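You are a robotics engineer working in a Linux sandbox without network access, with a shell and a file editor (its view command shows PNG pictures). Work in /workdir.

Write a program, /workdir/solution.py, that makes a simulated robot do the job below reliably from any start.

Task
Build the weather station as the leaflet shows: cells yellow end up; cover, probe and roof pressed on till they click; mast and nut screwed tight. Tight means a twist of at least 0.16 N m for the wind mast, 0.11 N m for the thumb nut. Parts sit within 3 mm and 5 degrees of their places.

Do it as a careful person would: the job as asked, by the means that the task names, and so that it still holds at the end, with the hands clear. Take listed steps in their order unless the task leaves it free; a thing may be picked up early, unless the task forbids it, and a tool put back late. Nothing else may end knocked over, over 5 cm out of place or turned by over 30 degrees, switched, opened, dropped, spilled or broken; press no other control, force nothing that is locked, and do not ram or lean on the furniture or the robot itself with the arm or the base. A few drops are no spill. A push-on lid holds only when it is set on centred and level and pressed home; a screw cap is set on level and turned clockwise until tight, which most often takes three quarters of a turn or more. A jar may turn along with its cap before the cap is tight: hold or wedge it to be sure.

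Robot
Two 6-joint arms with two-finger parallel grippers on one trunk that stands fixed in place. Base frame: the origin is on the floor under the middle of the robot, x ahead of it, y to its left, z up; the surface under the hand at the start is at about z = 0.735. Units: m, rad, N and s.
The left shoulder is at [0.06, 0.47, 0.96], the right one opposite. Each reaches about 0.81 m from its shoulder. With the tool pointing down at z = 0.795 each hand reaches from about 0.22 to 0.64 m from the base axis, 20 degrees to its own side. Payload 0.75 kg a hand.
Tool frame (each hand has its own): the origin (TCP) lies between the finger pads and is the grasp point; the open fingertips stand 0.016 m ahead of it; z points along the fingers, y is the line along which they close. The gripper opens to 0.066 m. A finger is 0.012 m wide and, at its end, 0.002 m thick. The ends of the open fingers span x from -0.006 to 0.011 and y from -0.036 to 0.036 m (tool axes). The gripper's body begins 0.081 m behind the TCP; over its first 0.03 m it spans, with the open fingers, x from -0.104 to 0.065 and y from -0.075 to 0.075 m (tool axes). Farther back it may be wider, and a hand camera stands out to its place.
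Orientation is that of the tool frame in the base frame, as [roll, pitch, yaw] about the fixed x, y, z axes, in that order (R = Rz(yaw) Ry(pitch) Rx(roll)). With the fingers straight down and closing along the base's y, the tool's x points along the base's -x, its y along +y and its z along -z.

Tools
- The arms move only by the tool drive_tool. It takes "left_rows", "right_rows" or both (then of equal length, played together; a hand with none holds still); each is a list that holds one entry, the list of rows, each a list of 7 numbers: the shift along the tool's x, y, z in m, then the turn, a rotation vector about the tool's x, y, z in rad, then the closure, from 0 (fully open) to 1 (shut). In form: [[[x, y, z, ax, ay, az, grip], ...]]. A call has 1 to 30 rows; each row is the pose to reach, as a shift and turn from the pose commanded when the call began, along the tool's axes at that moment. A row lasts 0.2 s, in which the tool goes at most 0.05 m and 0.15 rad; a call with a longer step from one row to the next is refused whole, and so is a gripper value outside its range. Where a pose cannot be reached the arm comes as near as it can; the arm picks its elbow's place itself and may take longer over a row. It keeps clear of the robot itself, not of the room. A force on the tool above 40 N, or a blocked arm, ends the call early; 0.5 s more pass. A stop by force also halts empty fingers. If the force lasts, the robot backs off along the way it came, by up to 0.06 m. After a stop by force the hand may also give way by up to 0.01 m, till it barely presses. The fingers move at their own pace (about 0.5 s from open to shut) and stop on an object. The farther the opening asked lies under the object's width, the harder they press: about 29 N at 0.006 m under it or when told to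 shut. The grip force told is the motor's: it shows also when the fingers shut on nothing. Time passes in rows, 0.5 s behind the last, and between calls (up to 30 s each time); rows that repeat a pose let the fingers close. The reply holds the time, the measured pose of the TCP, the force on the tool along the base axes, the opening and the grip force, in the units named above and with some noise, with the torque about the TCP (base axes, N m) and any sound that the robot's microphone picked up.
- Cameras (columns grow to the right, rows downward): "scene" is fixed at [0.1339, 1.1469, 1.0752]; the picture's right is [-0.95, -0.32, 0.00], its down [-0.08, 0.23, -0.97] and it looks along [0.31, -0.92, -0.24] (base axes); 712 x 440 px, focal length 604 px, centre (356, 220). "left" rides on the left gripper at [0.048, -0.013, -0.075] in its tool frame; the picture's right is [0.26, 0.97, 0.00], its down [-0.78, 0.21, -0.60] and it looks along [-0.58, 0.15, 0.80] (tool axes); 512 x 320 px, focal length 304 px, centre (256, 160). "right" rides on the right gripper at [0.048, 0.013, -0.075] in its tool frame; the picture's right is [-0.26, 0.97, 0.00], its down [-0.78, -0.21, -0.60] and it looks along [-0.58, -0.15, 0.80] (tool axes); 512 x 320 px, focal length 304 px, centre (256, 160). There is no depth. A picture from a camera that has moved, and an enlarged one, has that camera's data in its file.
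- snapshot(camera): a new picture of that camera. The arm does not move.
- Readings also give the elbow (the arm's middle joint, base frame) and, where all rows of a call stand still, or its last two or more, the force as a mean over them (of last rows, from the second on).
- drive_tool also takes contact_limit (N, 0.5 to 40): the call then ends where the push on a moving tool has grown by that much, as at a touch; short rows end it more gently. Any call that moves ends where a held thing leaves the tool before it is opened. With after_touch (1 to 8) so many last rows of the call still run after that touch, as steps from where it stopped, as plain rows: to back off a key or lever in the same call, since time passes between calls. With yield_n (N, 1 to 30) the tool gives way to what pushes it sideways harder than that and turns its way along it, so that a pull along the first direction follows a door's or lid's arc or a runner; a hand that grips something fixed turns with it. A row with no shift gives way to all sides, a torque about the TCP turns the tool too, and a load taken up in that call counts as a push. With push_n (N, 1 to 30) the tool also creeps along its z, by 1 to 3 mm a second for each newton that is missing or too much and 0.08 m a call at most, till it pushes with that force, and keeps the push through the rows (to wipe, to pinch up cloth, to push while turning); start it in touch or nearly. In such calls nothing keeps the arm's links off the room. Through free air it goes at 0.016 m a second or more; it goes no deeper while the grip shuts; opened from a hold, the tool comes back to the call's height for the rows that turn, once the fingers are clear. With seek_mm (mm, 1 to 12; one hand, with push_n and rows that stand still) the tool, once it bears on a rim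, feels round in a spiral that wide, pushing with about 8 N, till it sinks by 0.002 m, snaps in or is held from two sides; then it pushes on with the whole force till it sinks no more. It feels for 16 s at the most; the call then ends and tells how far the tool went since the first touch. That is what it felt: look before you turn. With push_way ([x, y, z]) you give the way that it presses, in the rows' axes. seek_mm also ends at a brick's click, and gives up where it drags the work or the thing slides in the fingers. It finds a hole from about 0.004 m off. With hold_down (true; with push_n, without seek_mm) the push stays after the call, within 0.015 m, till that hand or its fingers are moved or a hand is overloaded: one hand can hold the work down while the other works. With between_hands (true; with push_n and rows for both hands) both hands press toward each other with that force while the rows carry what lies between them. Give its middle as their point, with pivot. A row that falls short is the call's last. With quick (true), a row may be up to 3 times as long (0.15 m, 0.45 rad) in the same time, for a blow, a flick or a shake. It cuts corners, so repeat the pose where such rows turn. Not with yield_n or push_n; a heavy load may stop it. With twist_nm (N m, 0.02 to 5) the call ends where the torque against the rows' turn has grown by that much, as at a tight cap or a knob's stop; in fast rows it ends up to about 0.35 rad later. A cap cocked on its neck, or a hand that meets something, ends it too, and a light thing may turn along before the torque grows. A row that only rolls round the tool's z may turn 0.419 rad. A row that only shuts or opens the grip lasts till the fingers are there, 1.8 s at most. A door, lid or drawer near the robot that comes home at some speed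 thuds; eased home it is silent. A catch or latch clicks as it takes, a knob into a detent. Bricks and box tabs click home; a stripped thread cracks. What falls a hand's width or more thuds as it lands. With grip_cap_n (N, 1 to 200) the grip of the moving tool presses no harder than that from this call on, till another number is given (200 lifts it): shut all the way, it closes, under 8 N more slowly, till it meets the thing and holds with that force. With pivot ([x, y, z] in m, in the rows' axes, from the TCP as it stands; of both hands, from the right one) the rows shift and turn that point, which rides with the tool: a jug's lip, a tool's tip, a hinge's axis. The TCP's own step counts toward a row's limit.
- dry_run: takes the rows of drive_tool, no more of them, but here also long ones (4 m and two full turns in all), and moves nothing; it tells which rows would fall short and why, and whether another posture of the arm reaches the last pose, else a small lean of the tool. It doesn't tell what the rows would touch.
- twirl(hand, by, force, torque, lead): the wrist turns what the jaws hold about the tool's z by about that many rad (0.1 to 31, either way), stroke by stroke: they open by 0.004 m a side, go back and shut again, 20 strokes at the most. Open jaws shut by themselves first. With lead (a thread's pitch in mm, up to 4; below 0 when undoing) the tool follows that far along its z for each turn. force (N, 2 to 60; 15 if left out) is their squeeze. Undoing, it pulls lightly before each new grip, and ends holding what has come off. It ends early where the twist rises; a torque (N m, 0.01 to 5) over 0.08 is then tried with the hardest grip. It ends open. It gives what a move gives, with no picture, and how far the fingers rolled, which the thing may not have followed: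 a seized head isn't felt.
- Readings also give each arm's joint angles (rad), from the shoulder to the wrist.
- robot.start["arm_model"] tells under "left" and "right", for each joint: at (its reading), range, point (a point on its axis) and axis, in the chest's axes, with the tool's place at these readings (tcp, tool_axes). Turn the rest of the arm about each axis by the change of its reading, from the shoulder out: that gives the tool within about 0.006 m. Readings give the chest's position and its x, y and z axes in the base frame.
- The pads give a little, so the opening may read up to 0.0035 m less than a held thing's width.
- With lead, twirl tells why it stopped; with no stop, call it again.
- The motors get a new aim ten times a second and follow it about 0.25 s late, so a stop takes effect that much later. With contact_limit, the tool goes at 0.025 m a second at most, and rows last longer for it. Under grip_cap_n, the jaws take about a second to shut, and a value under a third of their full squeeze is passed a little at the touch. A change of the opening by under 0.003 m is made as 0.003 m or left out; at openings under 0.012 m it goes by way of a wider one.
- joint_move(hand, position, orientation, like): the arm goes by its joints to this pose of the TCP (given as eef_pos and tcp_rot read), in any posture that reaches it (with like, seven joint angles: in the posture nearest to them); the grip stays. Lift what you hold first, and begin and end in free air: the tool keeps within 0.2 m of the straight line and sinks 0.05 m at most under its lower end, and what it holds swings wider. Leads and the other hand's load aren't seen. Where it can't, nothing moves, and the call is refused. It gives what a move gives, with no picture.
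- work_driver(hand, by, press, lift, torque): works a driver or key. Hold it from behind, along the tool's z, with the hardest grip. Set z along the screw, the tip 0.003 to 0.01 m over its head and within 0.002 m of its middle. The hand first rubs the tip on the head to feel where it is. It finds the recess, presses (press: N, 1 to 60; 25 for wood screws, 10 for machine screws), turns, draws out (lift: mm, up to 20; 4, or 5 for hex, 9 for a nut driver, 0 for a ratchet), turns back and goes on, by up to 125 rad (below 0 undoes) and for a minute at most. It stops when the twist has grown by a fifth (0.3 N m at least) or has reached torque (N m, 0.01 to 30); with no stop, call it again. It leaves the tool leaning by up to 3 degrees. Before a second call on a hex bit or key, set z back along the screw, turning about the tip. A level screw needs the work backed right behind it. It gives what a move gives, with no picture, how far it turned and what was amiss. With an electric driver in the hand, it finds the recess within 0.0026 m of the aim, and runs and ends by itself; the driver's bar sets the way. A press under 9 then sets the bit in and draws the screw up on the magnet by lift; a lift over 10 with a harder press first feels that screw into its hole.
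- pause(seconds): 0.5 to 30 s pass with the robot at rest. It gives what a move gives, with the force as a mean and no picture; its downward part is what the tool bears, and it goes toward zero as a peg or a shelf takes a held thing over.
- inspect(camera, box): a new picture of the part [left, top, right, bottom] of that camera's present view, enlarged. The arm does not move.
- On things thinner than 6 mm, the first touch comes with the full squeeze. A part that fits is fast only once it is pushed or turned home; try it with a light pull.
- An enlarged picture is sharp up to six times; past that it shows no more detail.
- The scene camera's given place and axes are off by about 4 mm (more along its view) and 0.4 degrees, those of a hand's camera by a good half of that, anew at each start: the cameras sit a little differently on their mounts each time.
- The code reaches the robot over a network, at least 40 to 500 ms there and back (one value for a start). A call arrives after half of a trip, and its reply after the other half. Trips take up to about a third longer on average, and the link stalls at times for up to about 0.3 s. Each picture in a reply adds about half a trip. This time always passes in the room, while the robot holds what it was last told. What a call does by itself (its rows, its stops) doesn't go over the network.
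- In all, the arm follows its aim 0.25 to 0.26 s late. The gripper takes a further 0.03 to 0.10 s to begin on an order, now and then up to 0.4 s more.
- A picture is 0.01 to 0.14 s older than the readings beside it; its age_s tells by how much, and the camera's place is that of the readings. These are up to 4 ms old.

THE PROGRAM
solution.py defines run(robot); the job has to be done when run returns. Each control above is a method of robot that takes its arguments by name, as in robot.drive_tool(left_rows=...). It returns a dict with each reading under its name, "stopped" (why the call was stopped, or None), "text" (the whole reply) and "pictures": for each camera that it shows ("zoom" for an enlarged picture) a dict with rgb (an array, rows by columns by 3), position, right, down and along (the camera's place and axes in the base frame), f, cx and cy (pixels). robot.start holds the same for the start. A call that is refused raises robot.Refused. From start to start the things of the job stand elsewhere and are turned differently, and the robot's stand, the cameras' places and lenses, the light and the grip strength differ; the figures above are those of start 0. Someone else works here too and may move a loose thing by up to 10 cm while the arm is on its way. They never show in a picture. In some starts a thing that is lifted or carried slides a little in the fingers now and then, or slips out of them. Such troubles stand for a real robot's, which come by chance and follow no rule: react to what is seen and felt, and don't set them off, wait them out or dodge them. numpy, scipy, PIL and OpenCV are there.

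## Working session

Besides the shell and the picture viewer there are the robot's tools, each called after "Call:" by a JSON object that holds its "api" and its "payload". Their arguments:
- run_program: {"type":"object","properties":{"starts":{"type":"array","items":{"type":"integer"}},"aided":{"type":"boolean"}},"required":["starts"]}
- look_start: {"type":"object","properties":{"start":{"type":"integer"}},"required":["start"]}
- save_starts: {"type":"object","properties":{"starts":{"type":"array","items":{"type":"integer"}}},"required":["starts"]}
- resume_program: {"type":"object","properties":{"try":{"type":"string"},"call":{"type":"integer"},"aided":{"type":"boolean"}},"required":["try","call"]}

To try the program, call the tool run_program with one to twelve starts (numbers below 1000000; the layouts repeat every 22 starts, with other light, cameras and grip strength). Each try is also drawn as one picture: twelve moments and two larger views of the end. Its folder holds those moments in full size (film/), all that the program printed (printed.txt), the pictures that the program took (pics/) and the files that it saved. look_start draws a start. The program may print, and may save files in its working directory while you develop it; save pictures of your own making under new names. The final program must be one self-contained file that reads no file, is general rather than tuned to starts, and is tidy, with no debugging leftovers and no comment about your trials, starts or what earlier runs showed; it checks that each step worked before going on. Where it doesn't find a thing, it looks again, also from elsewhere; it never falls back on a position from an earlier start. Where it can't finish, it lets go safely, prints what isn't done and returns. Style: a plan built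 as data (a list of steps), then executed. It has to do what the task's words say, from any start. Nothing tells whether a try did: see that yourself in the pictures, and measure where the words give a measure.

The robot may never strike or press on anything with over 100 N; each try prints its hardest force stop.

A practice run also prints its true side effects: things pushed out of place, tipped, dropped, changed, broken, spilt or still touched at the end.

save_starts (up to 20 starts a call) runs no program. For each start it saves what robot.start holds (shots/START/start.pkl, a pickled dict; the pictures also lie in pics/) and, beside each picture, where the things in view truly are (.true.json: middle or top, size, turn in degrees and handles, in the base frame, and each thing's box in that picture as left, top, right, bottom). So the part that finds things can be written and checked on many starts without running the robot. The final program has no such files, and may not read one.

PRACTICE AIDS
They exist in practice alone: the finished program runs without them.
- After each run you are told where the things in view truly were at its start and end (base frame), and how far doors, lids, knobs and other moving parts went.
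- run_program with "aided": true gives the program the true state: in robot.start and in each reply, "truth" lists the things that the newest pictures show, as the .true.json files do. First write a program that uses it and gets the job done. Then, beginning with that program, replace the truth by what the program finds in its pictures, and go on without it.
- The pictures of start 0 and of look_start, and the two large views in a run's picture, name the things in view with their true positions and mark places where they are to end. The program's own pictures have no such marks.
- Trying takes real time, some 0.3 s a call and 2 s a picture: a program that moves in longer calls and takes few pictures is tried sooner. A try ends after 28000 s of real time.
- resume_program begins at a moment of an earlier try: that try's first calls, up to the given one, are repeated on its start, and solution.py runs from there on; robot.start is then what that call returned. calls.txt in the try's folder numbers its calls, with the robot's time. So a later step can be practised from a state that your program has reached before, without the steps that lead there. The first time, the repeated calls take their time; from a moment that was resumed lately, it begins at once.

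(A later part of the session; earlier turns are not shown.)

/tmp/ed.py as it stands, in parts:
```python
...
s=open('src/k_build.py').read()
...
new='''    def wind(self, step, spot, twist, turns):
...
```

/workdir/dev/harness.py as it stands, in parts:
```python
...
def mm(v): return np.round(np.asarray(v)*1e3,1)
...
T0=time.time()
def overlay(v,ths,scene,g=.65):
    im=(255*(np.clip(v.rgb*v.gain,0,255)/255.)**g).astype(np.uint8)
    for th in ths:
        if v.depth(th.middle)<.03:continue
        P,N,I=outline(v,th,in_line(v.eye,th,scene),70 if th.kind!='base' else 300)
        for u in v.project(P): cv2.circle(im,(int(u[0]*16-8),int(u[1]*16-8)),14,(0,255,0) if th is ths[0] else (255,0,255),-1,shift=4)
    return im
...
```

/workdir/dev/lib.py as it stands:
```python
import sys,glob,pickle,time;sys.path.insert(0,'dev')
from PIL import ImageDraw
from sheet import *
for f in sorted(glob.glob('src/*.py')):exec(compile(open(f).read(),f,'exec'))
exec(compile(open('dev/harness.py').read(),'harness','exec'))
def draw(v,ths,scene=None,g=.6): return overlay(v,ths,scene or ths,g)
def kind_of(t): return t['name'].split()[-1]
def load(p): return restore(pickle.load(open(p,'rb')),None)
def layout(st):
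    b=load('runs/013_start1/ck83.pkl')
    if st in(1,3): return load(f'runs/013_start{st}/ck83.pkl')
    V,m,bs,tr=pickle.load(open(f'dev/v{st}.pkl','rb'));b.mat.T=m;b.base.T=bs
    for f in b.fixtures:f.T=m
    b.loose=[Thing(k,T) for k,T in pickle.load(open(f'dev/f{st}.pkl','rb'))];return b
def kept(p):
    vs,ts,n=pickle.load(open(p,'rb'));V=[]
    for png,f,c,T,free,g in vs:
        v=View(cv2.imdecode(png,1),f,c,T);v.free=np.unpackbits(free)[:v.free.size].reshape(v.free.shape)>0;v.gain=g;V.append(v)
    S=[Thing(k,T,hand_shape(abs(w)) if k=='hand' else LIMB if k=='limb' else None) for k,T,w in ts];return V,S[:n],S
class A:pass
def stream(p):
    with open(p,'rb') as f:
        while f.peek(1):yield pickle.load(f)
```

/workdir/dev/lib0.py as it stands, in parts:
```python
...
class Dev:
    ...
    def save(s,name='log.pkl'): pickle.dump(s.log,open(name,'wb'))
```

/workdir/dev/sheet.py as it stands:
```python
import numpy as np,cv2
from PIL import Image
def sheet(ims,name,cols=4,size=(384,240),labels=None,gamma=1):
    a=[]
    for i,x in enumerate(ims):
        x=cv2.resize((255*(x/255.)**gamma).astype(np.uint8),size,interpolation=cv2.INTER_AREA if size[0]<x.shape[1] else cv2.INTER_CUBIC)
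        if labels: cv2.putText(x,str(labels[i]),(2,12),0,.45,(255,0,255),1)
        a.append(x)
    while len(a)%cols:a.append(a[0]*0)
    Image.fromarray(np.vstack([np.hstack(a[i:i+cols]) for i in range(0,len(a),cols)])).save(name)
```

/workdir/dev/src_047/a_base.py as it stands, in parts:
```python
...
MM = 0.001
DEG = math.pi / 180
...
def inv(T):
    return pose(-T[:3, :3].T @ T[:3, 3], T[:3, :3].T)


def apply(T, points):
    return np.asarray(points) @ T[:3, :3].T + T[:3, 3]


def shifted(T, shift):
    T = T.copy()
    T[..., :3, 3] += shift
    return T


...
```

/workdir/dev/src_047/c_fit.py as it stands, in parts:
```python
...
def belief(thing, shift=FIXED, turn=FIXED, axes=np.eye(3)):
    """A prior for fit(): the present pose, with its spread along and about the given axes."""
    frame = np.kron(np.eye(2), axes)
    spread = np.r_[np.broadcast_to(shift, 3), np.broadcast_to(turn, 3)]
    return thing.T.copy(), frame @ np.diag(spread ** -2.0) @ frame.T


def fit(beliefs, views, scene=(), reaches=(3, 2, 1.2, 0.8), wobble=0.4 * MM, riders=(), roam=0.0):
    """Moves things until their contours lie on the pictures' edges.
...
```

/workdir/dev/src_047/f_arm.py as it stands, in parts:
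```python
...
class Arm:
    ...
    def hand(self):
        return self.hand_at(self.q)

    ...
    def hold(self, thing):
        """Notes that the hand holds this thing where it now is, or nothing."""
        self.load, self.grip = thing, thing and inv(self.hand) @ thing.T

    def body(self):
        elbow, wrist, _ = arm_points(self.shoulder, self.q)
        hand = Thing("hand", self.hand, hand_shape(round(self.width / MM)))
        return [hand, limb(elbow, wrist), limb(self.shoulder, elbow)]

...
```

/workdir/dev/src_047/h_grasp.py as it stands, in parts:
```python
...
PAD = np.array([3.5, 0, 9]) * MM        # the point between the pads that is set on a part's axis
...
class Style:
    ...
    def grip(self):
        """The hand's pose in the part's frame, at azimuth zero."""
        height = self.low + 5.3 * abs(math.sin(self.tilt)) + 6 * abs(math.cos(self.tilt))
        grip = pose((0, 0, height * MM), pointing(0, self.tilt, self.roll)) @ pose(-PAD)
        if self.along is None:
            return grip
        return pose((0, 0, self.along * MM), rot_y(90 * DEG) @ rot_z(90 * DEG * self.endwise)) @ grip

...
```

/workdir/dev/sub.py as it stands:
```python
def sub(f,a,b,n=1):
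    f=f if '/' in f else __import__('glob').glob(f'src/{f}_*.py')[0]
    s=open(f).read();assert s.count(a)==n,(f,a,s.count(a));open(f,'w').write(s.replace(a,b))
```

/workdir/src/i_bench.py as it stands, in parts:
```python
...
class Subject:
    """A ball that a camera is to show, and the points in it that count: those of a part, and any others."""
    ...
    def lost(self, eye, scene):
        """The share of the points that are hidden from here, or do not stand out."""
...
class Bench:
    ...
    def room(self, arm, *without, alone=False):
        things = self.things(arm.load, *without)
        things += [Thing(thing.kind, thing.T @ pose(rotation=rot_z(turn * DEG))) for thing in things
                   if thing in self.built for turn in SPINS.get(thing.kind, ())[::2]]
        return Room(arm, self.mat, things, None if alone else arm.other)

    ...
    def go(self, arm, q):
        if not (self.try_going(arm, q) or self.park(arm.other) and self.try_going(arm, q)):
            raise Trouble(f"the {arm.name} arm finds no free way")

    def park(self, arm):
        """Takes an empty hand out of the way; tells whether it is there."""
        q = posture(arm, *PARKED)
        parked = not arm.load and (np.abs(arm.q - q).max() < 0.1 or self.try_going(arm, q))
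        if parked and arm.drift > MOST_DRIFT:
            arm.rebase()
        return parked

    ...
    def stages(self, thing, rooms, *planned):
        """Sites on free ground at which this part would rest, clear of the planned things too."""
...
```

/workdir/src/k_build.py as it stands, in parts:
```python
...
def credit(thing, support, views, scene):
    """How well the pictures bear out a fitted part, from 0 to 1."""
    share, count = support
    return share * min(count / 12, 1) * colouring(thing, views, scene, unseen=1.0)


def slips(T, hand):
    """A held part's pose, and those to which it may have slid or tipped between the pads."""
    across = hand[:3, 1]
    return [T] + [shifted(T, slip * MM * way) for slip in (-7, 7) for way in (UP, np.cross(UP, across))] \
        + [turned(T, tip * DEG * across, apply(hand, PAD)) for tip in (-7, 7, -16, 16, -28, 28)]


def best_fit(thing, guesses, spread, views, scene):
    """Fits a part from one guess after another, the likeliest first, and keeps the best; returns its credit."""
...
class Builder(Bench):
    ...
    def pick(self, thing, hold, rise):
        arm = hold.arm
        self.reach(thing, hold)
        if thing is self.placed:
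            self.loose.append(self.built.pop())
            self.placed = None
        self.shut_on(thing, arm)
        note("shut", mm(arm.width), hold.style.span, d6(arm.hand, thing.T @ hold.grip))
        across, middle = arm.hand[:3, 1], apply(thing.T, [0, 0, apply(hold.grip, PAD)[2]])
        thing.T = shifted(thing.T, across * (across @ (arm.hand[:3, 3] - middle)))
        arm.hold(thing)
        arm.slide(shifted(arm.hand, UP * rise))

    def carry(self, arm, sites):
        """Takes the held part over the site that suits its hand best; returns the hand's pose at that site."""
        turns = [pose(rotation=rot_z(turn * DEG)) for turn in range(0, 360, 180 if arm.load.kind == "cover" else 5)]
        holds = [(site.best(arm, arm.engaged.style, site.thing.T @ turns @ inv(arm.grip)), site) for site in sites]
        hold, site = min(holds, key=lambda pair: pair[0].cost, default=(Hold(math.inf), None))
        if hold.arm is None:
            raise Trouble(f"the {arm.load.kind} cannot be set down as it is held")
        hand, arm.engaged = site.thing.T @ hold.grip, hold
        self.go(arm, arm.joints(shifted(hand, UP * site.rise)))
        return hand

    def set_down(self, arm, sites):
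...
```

```bash
cd /workdir && export OMP_NUM_THREADS=1 OPENBLAS_NUM_THREADS=1; cat > dev/e42.py <<'E'
# refit kept hover pictures from a disturbed guess
exec(open('dev/lib.py').read())
note=lambda *a:None
kind=sys.argv[1];rng=np.random.default_rng(0);rows=[]
for f in sorted(glob.glob(f'runs/04[467]*/o*hover_{kind}.pkl'))[::int(sys.argv[2])]:
    V,(t,h),S=kept(f);H=[s for s in S if s.kind=='hand'][0].T;T0=t.T;s=Subject(t,t.middle,.04);lost=[s.lost(v.eye,S) for v in V];out=[]
    if max(lost[:2])>.6:continue
    for k in range(3):
        t.T=shifted(T0,rng.normal(0,1.5*MM,3))
        best_fit(t,slips(t.T,H),(3*MM,(.05,.15,.05),H[:3,:3]),V,S)
        sup=fit({h:belief(h),t:belief(t,MM,.02)},V,S,(2,1.2,.8,.5),MM)
        out.append(f'{credit(t,sup[t],V,S):.2f} {mm(t.T[:3,3]-T0[:3,3])} {math.acos(min(1,t.T[:3,2]@T0[:3,2]))/DEG:.0f}')
    print(f[5:24],np.round(lost,1),' | '.join(out),flush=True)
    rows.append(np.hstack([cv2.resize(overlay(v,[t,h],S),(300,188),interpolation=cv2.INTER_AREA) for v in V]))
rows=rows[:12];rows+=[rows[0]*0]*(len(rows)%2)
Image.fromarray(np.vstack([np.hstack(rows[i:i+2]) for i in range(0,len(rows),2)])).save(f'pics/{kind}.png')
E
python3 dev/e42.py ring 1 > /tmp/r.txt & python3 dev/e42.py louvre 7 > /tmp/l.txt; wait; cat /tmp/r.txt /tmp/l.txt
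```

```text
044_start66/o1036_h [0.  0.2 0. ] 0.53 [0. 0. 0.] 0 | 0.53 [-0. -0.  0.] 0 | 0.53 [-0.  0.  0.] 0
044_start67/o1023_h [0.  0.3 0.8] 0.27 [-0.1  0.5  0.5] 0 | 0.28 [-0.1  0.5  0.5] 0 | 0.27 [-0.1  0.5  0.5] 0
044_start68/o1014_h [0.1 0.3 0.2] 0.63 [-0.  0.  0.] 0 | 0.63 [-0. -0.  0.] 0 | 0.62 [-0.  0.  0.] 0
044_start69/o1053_h [0.  0.3 0. ] 0.56 [ 0.1 -0.1 -0. ] 0 | 0.56 [ 0.1 -0.1 -0. ] 0 | 0.56 [ 0.  -0.  -0.1] 0
044_start78/o1120_h [0.  0.2 0. ] 0.59 [0. 0. 0.] 0 | 0.59 [ 0.  0. -0.] 0 | 0.59 [ 0.  0. -0.] 0
044_start84/o0932_h [0.  0.2 0. ] 0.62 [-0.  0.  0.] 0 | 0.62 [ 0.  0. -0.] 0 | 0.62 [0. 0. 0.] 0
046_start106/o0962_ [0.  0.3 0.1] 0.64 [-0.   0.1  0.6] 0 | 0.64 [-0.   0.   0.6] 0 | 0.64 [-0.   0.   0.6] 0
046_start76/o1180_h [0.1 0.  0. ] 0.56 [0.  0.1 0. ] 0 | 0.57 [0.  0.1 0. ] 0 | 0.56 [0.  0.1 0. ] 0
046_start97/o1337_h [0.1 0.3 0.9] 0.64 [-0.2  0.7 -0.1] 0 | 0.64 [-0.2  0.7 -0.1] 0 | 0.64 [-0.2  0.8 -0.1] 0
047_start101/o1446_ [0.1 0.5 0. ] 0.30 [ 0.5  1.9 -4.1] 0 | 0.18 [ 0.1 -0.  -0.1] 0 | 0.18 [ 0.4 -0.5 -0.2] 1
047_start101/o1451_ [0.1 0.4 0. ] 0.24 [-0.2  0.6  0.3] 0 | 0.23 [ 0.1 -0.1 -0.1] 0 | 0.37 [ 0.4  0.4 -1.2] 1
047_start101/o1465_ [0.1 0.3 1. ] 0.46 [ 0.1 -0.1  0.1] 0 | 0.45 [ 0.1 -0.2  0. ] 0 | 0.45 [ 0.1 -0.2  0. ] 0
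047_start88/o1004_h [0.1 0.4 1. ] 0.62 [-0.   0.   0.1] 0 | 0.62 [0.  0.  0.1] 0 | 0.61 [-0.   0.   0.1] 0
047_start94/o1266_h [0.  0.2 0. ] 0.36 [ 0.2 -0.3 -0.3] 0 | 0.35 [ 0.2 -0.3 -0.3] 0 | 0.35 [ 0.2 -0.4 -0.4] 0
044_start66/o0307_h [0.  0.1 0. ] 0.76 [-0.  -0.  -0.1] 0 | 0.76 [-0.  -0.  -0.1] 0 | 0.76 [-0. -0. -0.] 0
044_start81/o0474_h [0. 0. 0.] 0.67 [-0.5  0.6  0.1] 0 | 0.68 [-0.5  0.6  0.1] 0 | 0.67 [-0.5  0.6  0.1] 0
046_start106/o0315_ [0.  0.4 0. ] 0.79 [ 0. -0.  0.] 0 | 0.79 [ 0.  -0.1 -0.1] 0 | 0.79 [ 0.  -0.1 -0.2] 0
046_start79/o0571_h [0.2 0.  0. ] 0.76 [-0.4 -0.4  0.5] 0 | 0.76 [-0.4 -0.4  0.5] 0 | 0.76 [-0.4 -0.4  0.5] 0
047_start102/o0437_ [0.  0.2 0.1] 0.57 [-0.5  1.  -0.5] 0 | 0.56 [-0.5  1.  -0.4] 0 | 0.54 [-0.4  0.9 -0.2] 0
047_start88/o0561_h [0.2 0.3 0. ] 0.70 [-0.2  0.4  0.2] 0 | 0.70 [-0.2  0.4  0.2] 0 | 0.70 [-0.2  0.4  0.2] 0
047_start94/o0445_h [0.  0.  0.1] 0.68 [0.  0.3 0.2] 0 | 0.68 [0.  0.3 0.2] 0 | 0.68 [0.  0.3 0.2] 0
047_start96/o0584_h [0.  0.4 0. ] 0.86 [ 0.  -0.1  0.1] 0 | 0.85 [ 0.1 -0.1  0.1] 0 | 0.85 [ 0.  -0.1  0.1] 0
```

View /workdir/pics/ring.png

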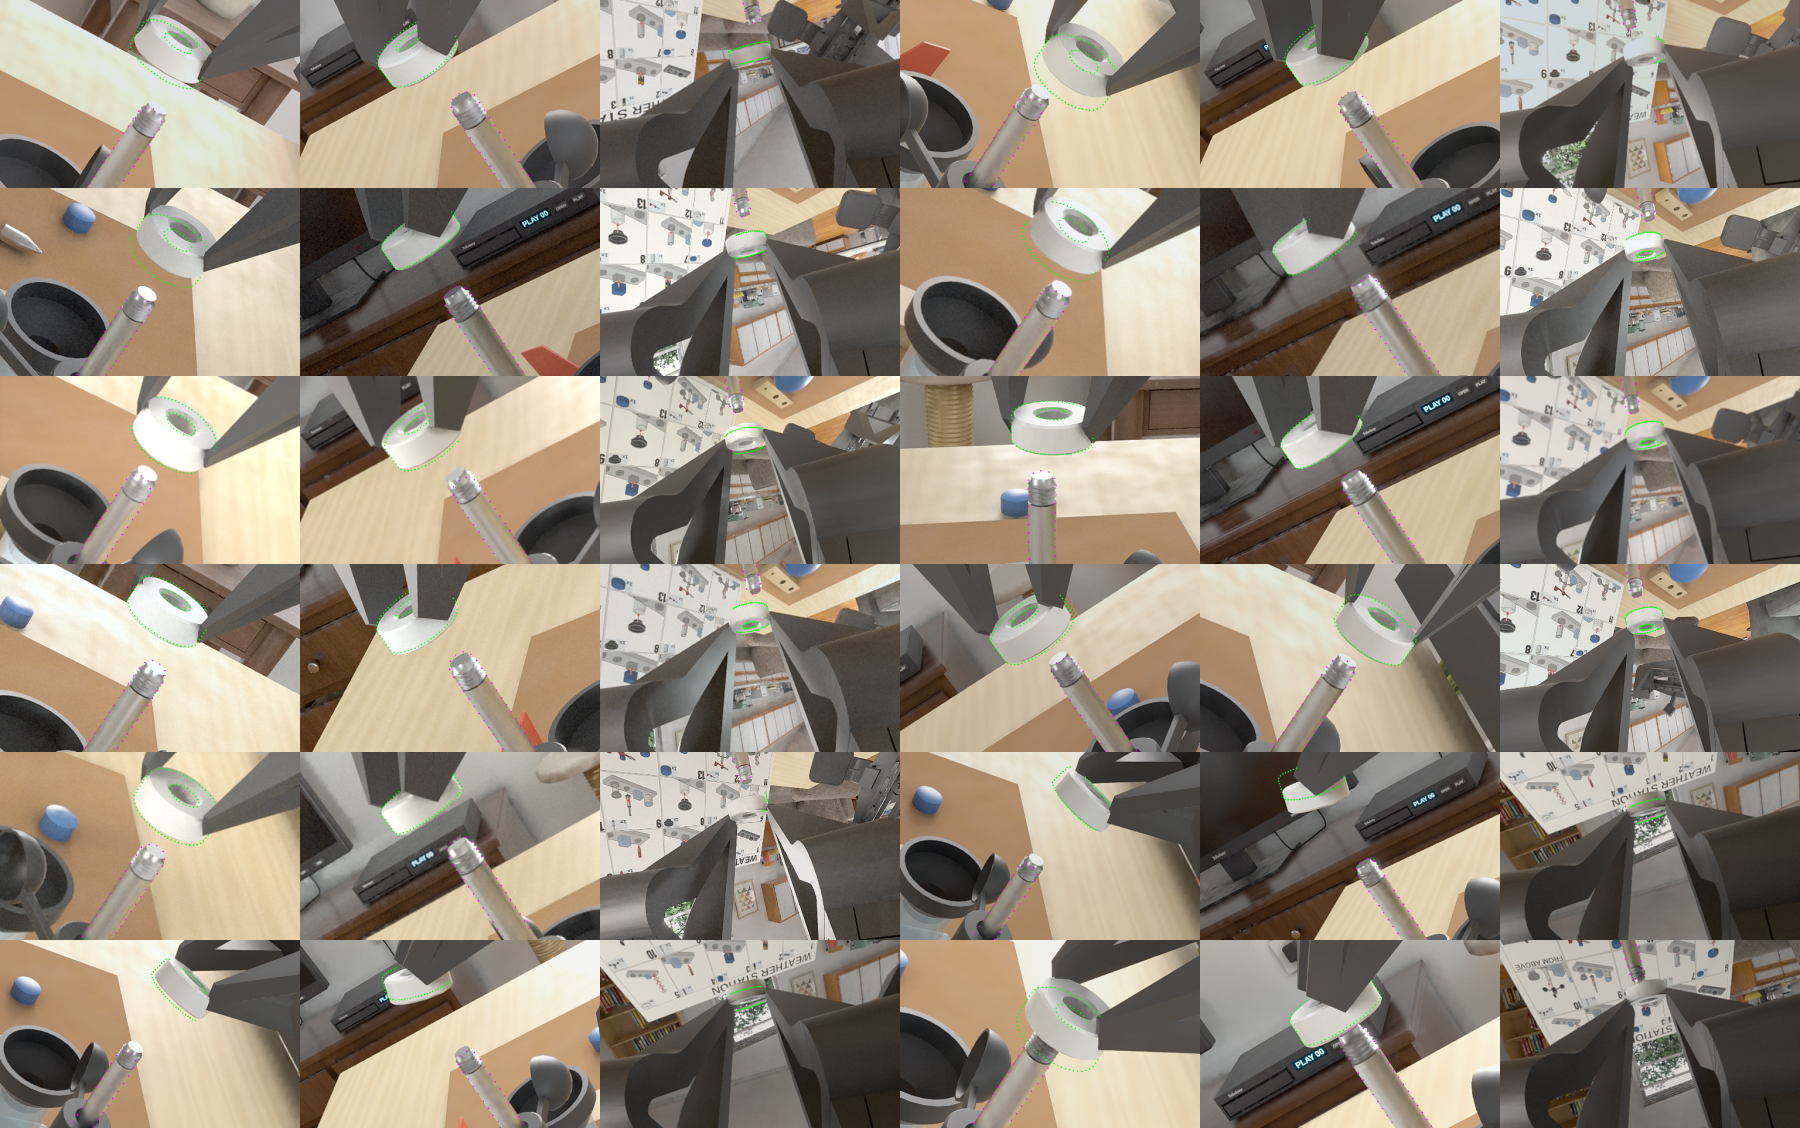

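```bash
cd /workdir && export OMP_NUM_THREADS=1 OPENBLAS_NUM_THREADS=1; python3 - <<'E'
exec(open('dev/sub.py').read())
sub('k','''        across, middle = arm.hand[:3, 1], apply(thing.T, [0, 0, apply(hold.grip, PAD)[2]])
        thing.T = shifted(thing.T, across * (across @ (arm.hand[:3, 3] - middle)))
        arm.hold(thing)
''','''        arm.hold(thing)
''')
sub('k','''returns the hand's pose at that site."""
''','''returns the hand's pose at that site."""
        self.park(arm.other)
        arm.centre_load()
''')
sub('f','''    def body(self):''','''    def centre_load(self):
        """Notes that the held part's axis runs midway between the pads."""
        self.grip[1, 3] -= apply(self.grip, [0, 0, apply(inv(self.grip), PAD)[2]])[1]

    def body(self):''')
sub('k','''                self.park(arm.other)
                self.set_down(arm, self.stages(arm.load, {arm: self.room(arm, alone=True)}))
''','''                self.set_aside(arm)
''')
E
grep -vE "swoop|  low|trials" runs/047_start101/log.txt | sed -n '/step 10/,/step 11/p;/step 12/,/step 13/p' | cut -c1-170 | grep -v track; grep -vE "swoop|  low|trials" runs/047_start88/log.txt | sed -n '/step 14/,/step 15/p' | cut -c1-170 | grep -v track
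```

```text
#### step 10 funnel
examine funnel [0.67 0.66 0.67 0.65 0.67 0.67] [ 0.5 -1.3  0.6]mm [-3.2  2.1  1.5]deg [ 363.3 -179.   753.4] 58.78
hold right 54.00 Style(tilt=0.9424777960769379, roll=0, span=52, low=21, azimuth=None, along=None, endwise=False) 0.11 direct
pre (0.9830508474576272, 58) 0.75 [-0.2  1.1  0.1]mm [-0.  -0.1  0. ]deg
shut 49.40 52 [-1.2  0.7  0.2]mm [ 0.  -0.   0.1]deg
measure (0.5780346820809249, 100) 0.48 (0.7176470588235294, 61) in hand [-0.2  3.1  0.4]mm [-0.   0.5  0.3]deg
aligned True [ 0.4  0.3 12.9]
lowered False False [ 0.8  1.8 10.1]
measure (0.7592592592592593, 123) 0.67 (0.8888888888888888, 72) in hand [ 1.5 -6.1 -0.1]mm [ 0.7 -0.3 -0.5]deg
aligned True [ 0.4 -0.  13.1]
lowered True False [0.7 1.2 6.4]
measure (0.5348837209302325, 92) 0.44 (0.38372093023255816, 33) in hand [2.3 3.4 3.9]mm [-0.4 -1.3 -0.3]deg
aligned False [-0.5  1.1 20.2]
measure (0.6174496644295302, 92) 0.52 (0.5, 45) in hand [-3.1 -0.4 -4.3]mm [0.4 1.7 0.5]deg
aligned True [ 0.9  0.3 12. ]
lowered False False [2.4 1.3 9.7]
TROUBLE funnel the funnel does not go in
down [-0.6 -0.4  2. ]mm [-0.1  0.4  0. ]deg
base [0.1, 0.8]
stock 6 {} []
== checkpoint 820 stock real=2222 cpu=132 sim=1894
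examine funnel [0.63 0.63 0.64 0.64 0.63 0.63] [1.6 0.1 0.1]mm [ 0.9 -1.3  0.4]deg [ 352.3 -199.4  753.5] 58.31
hold right 44.00 Style(tilt=0.767944870877505, roll=0, span=52, low=21, azimuth=None, along=None, endwise=False) 0.08 direct
pre (0.9516129032258065, 59) 0.72 [-1.   0.2 -0.1]mm [-0.  -0.   0.1]deg
shut 49.40 52 [-0.   0.2  0.9]mm [-0.1  0.2  0.2]deg
measure (0.8245614035087719, 141) 0.71 (0.7926829268292683, 65) in hand [ 0.3 -0.   0.6]mm [ 0.   0.7 -0.1]deg
aligned True [-0.6 -0.1 13.8]
lowered True False [ 0.4  0.2 -0.5]
check funnel 0.71 [0.6 0.  1.8] 0.52
== checkpoint 859 done funnel real=2345 cpu=137 sim=1995
#### step 11 mast
#### step 12 rotor
examine rotor [0.7 0.7 0.7 0.7 0.7 0.7] [ 0.5 -0.7 -0.5]mm [-0.1  0.4 -0.6]deg [ 604.1 -330.7  758.3] 10.84
hold right 54.00 Style(tilt=0.9424777960769379, roll=0, span=21.6, low=20, azimuth=None, along=None, endwise=False) 0.87 direct
pre (0.95, 57) 0.77 [-0.4  0.5  0.6]mm [ 0.1 -0.   0.1]deg
shut 20.80 21.60 [ 0.4 -0.5  0.8]mm [ 0. -0. -0.]deg
FORCED DROP 0.81 [451.5  67.8 969.8]
  [1062] {} None heard: thud
TROUBLE rotor dropped
base [0.19, 0.77]
stock 3 {'rotor': 1} []
== checkpoint 1236 stock real=3215 cpu=173 sim=2776
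check rotor 0.04 [ 1.6 -0.2 69. ] 20.83
check rotor 0.02 [-0.5 -0.9  3.7] 1.58
check rotor 0.01 [ 0.1 -2.4 -2.2] 0.47
TROUBLE rotor the rotor does not show in its place
base [0.17, 0.8]
stock 4 {} [('rotor', np.float64(0.45))]
== checkpoint 1340 stock real=3382 cpu=192 sim=2973
examine rotor [0.58 0.57 0.58 0.58 0.57 0.57] [ 0.2 -0.   1.4]mm [ 1.9 -4.5  0. ]deg [461.4  73.7 769.9] 18.03
hold left 35.00 Style(tilt=0.6108652381980153, roll=0, span=21.6, low=20, azimuth=None, along=None, endwise=False) 0.73 direct
pre (0.9629629629629629, 52) 0.67 [0.1 1.2 0.3]mm [0.1 0.  0.1]deg
shut 20.00 21.60 [-0.7  0.6  0.4]mm [ 0.1  0.2 -0. ]deg
measure (0.817258883248731, 161) 0.67 (0.8888888888888888, 48) in hand [-0.9 -2.   1.6]mm [0.2 0.7 0. ]deg
aligned True [-0.4 -0.8 74.5]
lowered True False [-0.1  0.1  0.3]
check rotor 0.75 [0.2 0.2 0.5] 0.10
== checkpoint 1395 done rotor real=3550 cpu=200 sim=3123
#### step 13 ring
#### step 14 vane
examine vane [0.76 0.77 0.77 0.78 0.78 0.77] [-1.   0.6 -0.2]mm [-0.7  1.9 -0.1]deg [643.3 -23.3 764.8] 0.28
TROUBLE vane no hand can bring the vane to its place
base [0.17, 0.73]
stock 2 {} []
== checkpoint 1124 stock real=3203 cpu=191 sim=2735
examine vane [0.75 0.75 0.72 0.72 0.77 0.75] [-1.4  1.4  0.3]mm [-0.1  1.3  0.2]deg [643.3 -23.2 765.1] 0.35
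hold right 51.00 Style(tilt=0.8901179185171081, roll=0, span=22, low=14, azimuth=None, along=None, endwise=False) 5.82 [0.31 0.08 0.74]
pre (0.7586206896551724, 22) 0.74 [ 0.3 -1.4 -0.2]mm [-0.1 -0.   0. ]deg
shut 20.60 22 [ 0.  -0.9  0.3]mm [0.  0.2 0.1]deg
down [-0.5 -0.9  0.3]mm [-0.3  0.1  0.1]deg
examine vane [0.76 0.76 0.76 0.75 0.75 0.75] [ 1.   0.7 -0.1]mm [-0.4  0.1  0.1]deg [311.5  80.  755.4] 0.07
hold left 28.00 Style(tilt=0.4886921905584123, roll=0, span=22, low=14, azimuth=None, along=None, endwise=False) 0.26 direct
pre (0.8214285714285714, 46) 0.79 [ 0.2 -0.1 -0.5]mm [ 0.  -0.1  0. ]deg
shut 20.80 22 [ 0.6 -0.2  0.6]mm [-0.1 -0.1  0. ]deg
measure (0.7325581395348837, 126) 0.63 (0.7276422764227642, 179) in hand [-0.2 -2.4  0.3]mm [ 0.5 -0.6  0.7]deg
aligned True [-0.5  0.1 35.9]
lowered True False [ 0.3  0.6 -0.6]
 0.   0.   0.   0.02 0.07 0.04]
check vane 0.81 [-0.2 -0.4 -0.3] 0.25
== checkpoint 1204 done vane real=3434 cpu=200 sim=2942
#### step 15 nut
```

```bash
cd /workdir && export OMP_NUM_THREADS=1 OPENBLAS_NUM_THREADS=1; grep -vE "swoop|  low|trials" runs/047_start101/log.txt | sed -n '/step 10/,/step 11/p' | grep track; for f in runs/04[3-7]_*/log.txt; do awk -v n=${f:5:-8} '/#### step/{p=($NF=="funnel")} p&&/^measure/{c++;s=s" | m "$4" "substr($5,1,5)" "$9" "$10" "$11" "$12} p&&/^lowered/{s=s" L "$2" "$NF} p&&/TROUBLE/{s=s" T"} END{if(c>1)print n, substr(s,1,230)}' $f; done; python3 - <<'E'
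import glob
from PIL import Image,ImageDraw
fs=sorted(glob.glob(f'runs/047_start101/o*hover_funnel.jpg'))[:4]
W=900;H=W*400//1920
out=Image.new('RGB',(2*W,H*((len(fs)+1)//2)))
for i,f in enumerate(fs):
    a=Image.open(f).resize((W,H),Image.LANCZOS);ImageDraw.Draw(a).text((4,4),f[5:-4],fill=(255,0,255));out.paste(a,(i%2*W,i//2*H))
out.save('pics/a.png')
E
```

```text
  track 0.70 base [-0.5 -0.7 -0. ]mm [ 0. -0. -0.]deg slips [-0.4 -0.8] [-0.7 -0.6] [ 4.3 -0.7]
  track 0.84 base [-0.1  0.7  0. ]mm [0.  0.  0.3]deg slips [-1.3 -0.7] [-1.3 -0.9] [-2.3 -0.4]
  track 0.43 base [ 1.1 -2.5  0. ]mm [-0.   0.   0.1]deg slips [-6.1  4.3] [5.6 5.1] [ 0.9 -5. ]
  track 0.55 base [-0.3  0.5  0. ]mm [-0. -0. -0.]deg slips [ 0.6 -1.6] [3. 5.] [0. 0.]
  track 0.73 base [-0.8  0.2  0. ]mm [ 0.  -0.  -0.1]deg slips [-0.7 -0.3] [-0.9 -0.1] [-0.2 -0.1]
  track 0.66 base [ 1.6  0.7 -0. ]mm [-0.  -0.  -0.1]deg slips [ 1.3 -2.9] [-1.5 -1. ]
043_start62  | m 0.76 (0.86 [-1.8 -0. 6.6]mm [ L False ] | m 0.58 (0.58 [ 1.5 1.2 -1.1]mm L False 11.7] | m 0.80 (0.86 [-1.7 -0.3 1.2]mm [-0.5 L False 10.6] | m 0.79 (0.84 [-0.5 -0.4 -0.1]mm [-0.6 L False 10.7] T | m 0.71 (0.84 [-1. 1.3 1.4]m
044_start66  | m 0.80 (0.85 [ 0.3 0.7 -1.1]mm L True -0.4] | m 0.85 (1.0, [-0.4 0.1 1.9]mm [-0.3 L True -0.7]
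044_start68  | m 0.87 (0.67 [-0.8 1.4 1.4]mm [ L True -0.6] | m 0.73 (0.81 [-1.6 1.7 1.8]mm [-0.9 L True 0.2]
044_start72  | m 0.64 (0.98 [-0.3 1.9 0.9]mm [-1.6 L False 9.4] | m 0.79 (0.96 [-0.9 -1.7 0.4]mm [ L True -0.7] | m 0.72 (0.96 [-0.9 0.2 2. ]mm L True ]
044_start82  | m 0.77 (0.97 [-0.9 -1. 1.2]mm [ L True -0.7] | m 0.79 (1.0, [-0.4 -0.7 1.2]mm [ L True -0.5]
047_start101  | m 0.48 (0.71 [-0.2 3.1 0.4]mm [-0. L False 10.1] | m 0.67 (0.88 [ 1.5 -6.1 -0.1]mm L True 6.4] | m 0.44 (0.38 [2.3 3.4 3.9]mm [-0.4 | m 0.52 (0.5, [-3.1 -0.4 -4.3]mm [0.4 L False 9.7] T | m 0.71 (0.79 [ 0.3 -0. 0.6]mm L True -0
```

View /workdir/pics/a.png

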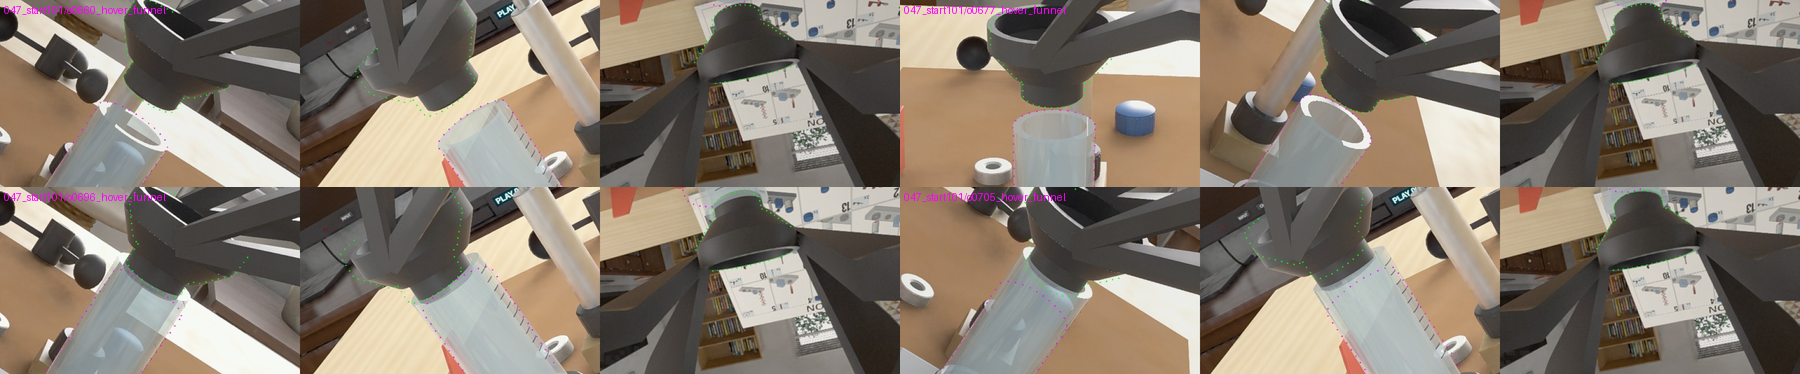

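```bash
cd /workdir && sed -n '/step 10/,/step 11/p' runs/047_start101/log.txt | grep -E "low|aligned" | sed -n 1,42p | cut -c1-70; for part in funnel tube louvre rotor ring vane; do echo $part; for f in runs/04[3-7]_*/log.txt; do awk -v P=$part '/#### step/{p=($NF==P)} p&&/^aligned/{m=0;a=1} p&&a&&/^    low/{split($0,A,"]");split(A[2],B," "); if(B[1]>2.5&&B[3]>m)m=B[3]} p&&/^lowered/{a=0;h=$NF;sub("]","",h);if(m>2||h+0>3)printf "%s:%.0f/%s ",substr($2,1,1),m,h}' $f; done; echo; done
```

```text
hold right 54.00 Style(tilt=0.9424777960769379, roll=0, span=52, low=2
aligned True [ 0.4  0.3 12.9]
    low [-0.  -0.2] 11.10 f 0.00 F [0.47 1.07 4.6 ]
    low [0.3 0. ] 10.40 f 0.00 F [5.16 0.85 4.8 ]
    low [0.4 0.3] 10.40 f 0.00 F [3.8 0.  5. ]
    low [0.7 0.8] 10.50 f 1.20 F [6.86 0.71 7.3 ]
    low [1.  0.3] 10.30 f 2.70 F [1.25 1.01 9.1 ]
    low [ 1.5 -0.4] 10.10 f 4.58 F [-7.   -0.68 11.  ]
lowered False False [ 0.8  1.8 10.1]
aligned True [ 0.4 -0.  13.1]
    low [ 0.4 -0.3] 11.90 f 0.00 F [0.8  0.08 4.1 ]
    low [0.7 0. ] 10.40 f 0.00 F [-0.33  0.99  3.4 ]
    low [ 0.8 -0. ] 9.00 f 0.00 F [2.24 1.34 4.2 ]
    low [0.8 0.2] 8.30 f 0.00 F [1.33 0.2  4.3 ]
    low [ 1.4 -0.2] 7.90 f 0.00 F [7.73 0.33 4.3 ]
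    low [ 1.7 -0.2] 7.70 f 1.20 F [-6.52 -0.83  5.  ]
    low [1.6 0. ] 7.50 f 2.70 F [-6.12 -0.54  7.6 ]
    low [ 0.9 -0.2] 7.10 f 4.58 F [-10.95  -0.29  10.7 ]
    low [1.5 0.3] 6.60 f 6.92 F [ 6.56 -0.26 13.2 ]
    low [ 1.3 -0.2] 6.40 f 7.51 F [-8.88 -0.78 15.2 ]
lowered True False [0.7 1.2 6.4]
aligned False [-0.5  1.1 20.2]
aligned True [ 0.9  0.3 12. ]
    low [0.3 0.6] 10.70 f 0.00 F [-0.47  0.65  3.7 ]
    low [0.3 0.3] 10.10 f 0.00 F [1.44 0.05 4.7 ]
    low [0.5 0.4] 10.10 f 0.00 F [0.6  1.05 5.1 ]
    low [ 1.3 -0.6] 9.70 f 1.20 F [9.44 0.73 6.5 ]
    low [ 1.4 -0.4] 9.60 f 2.70 F [ 7.8  -0.07  8.1 ]
    low [ 1.5 -0.5] 9.60 f 4.58 F [11.93  1.03 11.4 ]
    low [ 1.4 -0.7] 9.60 f 6.92 F [ 5.91  0.17 12.7 ]
    low [ 1.  -1.4] 9.70 f 9.85 F [ 2.1   0.15 16.7 ]
lowered False False [2.4 1.3 9.7]
    low [-0.   0.2] 2.90 f 0.00 F [ 1.38 -0.7   4.6 ]
    low [0.2 0.5] -0.30 f 0.00 F [ 1.6  -0.76  4.6 ]
    low [0.1 0.5] -1.90 f 0.00 F [-0.16 -0.93  7.7 ]
    low [0.4 0.6] -2.00 f 0.00 F [ 3.4  -0.09 11.4 ]
hold right 44.00 Style(tilt=0.767944870877505, roll=0, span=52, low=21
aligned True [-0.6 -0.1 13.8]
    low [-0.3  0.2] 12.20 f 0.00 F [2.25 1.67 4.8 ]
    low [ 0.9 -0.5] 10.70 f 0.00 F [1.25 0.36 4.  ]
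    low [ 0.9 -0.6] 9.20 f 0.00 F [1.87 0.21 4.4 ]
    low [ 0.8 -0.5] 7.70 f 0.00 F [ 2.12 -0.1   4.3 ]
funnel
F:5/ F:5/11.7 F:7/10.6 F:10/10.7 F:5/10.7 F:5/11.3 F:7/10.5 F:10/10.9 F:5/10.5 F:5/10.8 F:7/10.3 F:10/10.9 F:5/10.6 F:5/9.6 F:7/10.5 F:10/ F:5/10.5 F:5/10.9 F:7/10.4 F:10/10.4 F:5/10.5 F:5/10.9 F:7/10.5 F:10/10.1 F:5/11.3 F:5/11.2 F:7/11.1 F:10/10.8 F:5/10.7 F:3/9.5 F:7/10.7 F:10/11.2 F:5/11.3 F:5/10.7 F:7/ F:10/10.4 F:5/9.4 F:5/10.1 T:8/6.4 F:10/9.7 
tube
T:10/4.2 T:3/1.1 
louvre
T:2/0.2 T:7/2.5 T:10/2.7 T:2/0.4 F:4/ T:3/0.8 T:3/1.3 T:10/2.7 T:3/-0.2 T:3/-0.3 
rotor
T:3/0.3 T:3/ T:3/-0.8 T:3/0.5 T:3/ F:5/71.9 T:3/-0.7 T:3/-0.3 T:3/0.3 F:5/72.2 
ring
T:3/0.5 F:5/40.6 T:3/0.3 F:5/41.5 F:5/40.6 T:5/-0.6 F:5/41.9 F:5/42.3 T:3/-0.6 F:5/40.3 T:3/1.1 T:10/34.5 T:3/-1.6 F:5/41.6 F:5/41.3 T:8/36.8 
vane
F:5/32.2 F:7/31.7 T:3/-0.5 T:3/-0.5 T:5/0.6 F:5/33.3 T:7/0.2 F:5/32.2 
```

```bash
cd /workdir && diff -ru dev/src_047 src | grep -E "^[+-]" | grep -nE "set_aside|centre_load|park|def " ; grep -n "def stages" -A22 src/i_bench.py; head -5 solution.py; grep -c "note(" solution.py
```

```text
7:+def find_leaflet(views, mat):
19:+    def centre_load(self):
28:+    def __init__(self, thing, middle, radius, *others):
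35:+    def lost(self, eye, scene):
47:-    def viewpoints(self, arm, ball, points, elevation, side):
49:+    def viewpoints(self, arm, subject, elevation, side):
58:-        def hidden(*eye):
69:-    def go_to_see(self, arm, ball, points, elevation, side=None):
70:+    def go_to_see(self, arm, subject, elevation, side=None):
75:-    def views_of(self, arm, ball, points, elevation, side=None):
77:+    def views_of(self, arm, subject, elevation, side=None):
85:-def sample(thing, count=40):
89:-    def close_views(self, ball, points, elevation, side=None):
90:+    def close_views(self, subject, elevation, side=None):
105:+        self.park(arm.other)
106:+        arm.centre_load()
109:-                self.park(arm.other)
111:+                self.set_aside(arm)
210:    def stages(self, thing, rooms, *planned):
211-        """Sites on free ground at which this part would rest, clear of the planned things too."""
212-        others = [t for t in self.things(thing) + list(planned) if t.kind != "leaflet"]
213-        tree = cKDTree(np.vstack([apply(t.T, t.shape.skin)[:, :2] for t in others]))
214-        grid = np.array(list(itertools.product(np.arange(0.30, 0.56, 0.01), np.arange(-0.55, 0.56, 0.01))))
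215-        local = apply(inv(self.mat.T), np.c_[grid, np.zeros(len(grid))])
216-        inside = (self.mat.shape.points[:, :2].max(0) - np.abs(local[:, :2])).min(1)
217-        free = tree.query(grid)[0] - thing.shape.radius
218-        usable = (free > 12 * MM) & (np.abs(inside) > min(thing.shape.radius, 45 * MM) + 10 * MM)
219-        sites = []
220-        for zone in STAGING:
221-            worth = np.where(usable, np.minimum(free, 0.07) - 0.25 * np.linalg.norm(grid - zone, axis=1), -1)
222-            k = np.argmax(worth)
223-            place = np.r_[grid[k], self.mat.T[2, 3] - (MAT_THICKNESS if inside[k] < 0 else 0)]
224-            for about_x, about_y, steps in STAGE_RESTS[thing.kind] if usable[k] else ():
225-                for yaw in np.arange(steps) * 2 * math.pi / steps:
226-                    R = rot_z(yaw) @ rot_y(about_y * DEG) @ rot_x(about_x * DEG)
227-                    sites.append(Site(thing.at(resting(thing.kind, R, place)), rooms, spins=True))
228-        return sites
"""Builds the weather station of the leaflet with two arms.

The hands first survey the table; the same pictures calibrate both arms.  Every
part is a small solid model that is fitted to the pictures, whether it lies on
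the table, sits in a hand or is already in place.  PLAN lists the steps.
0
```

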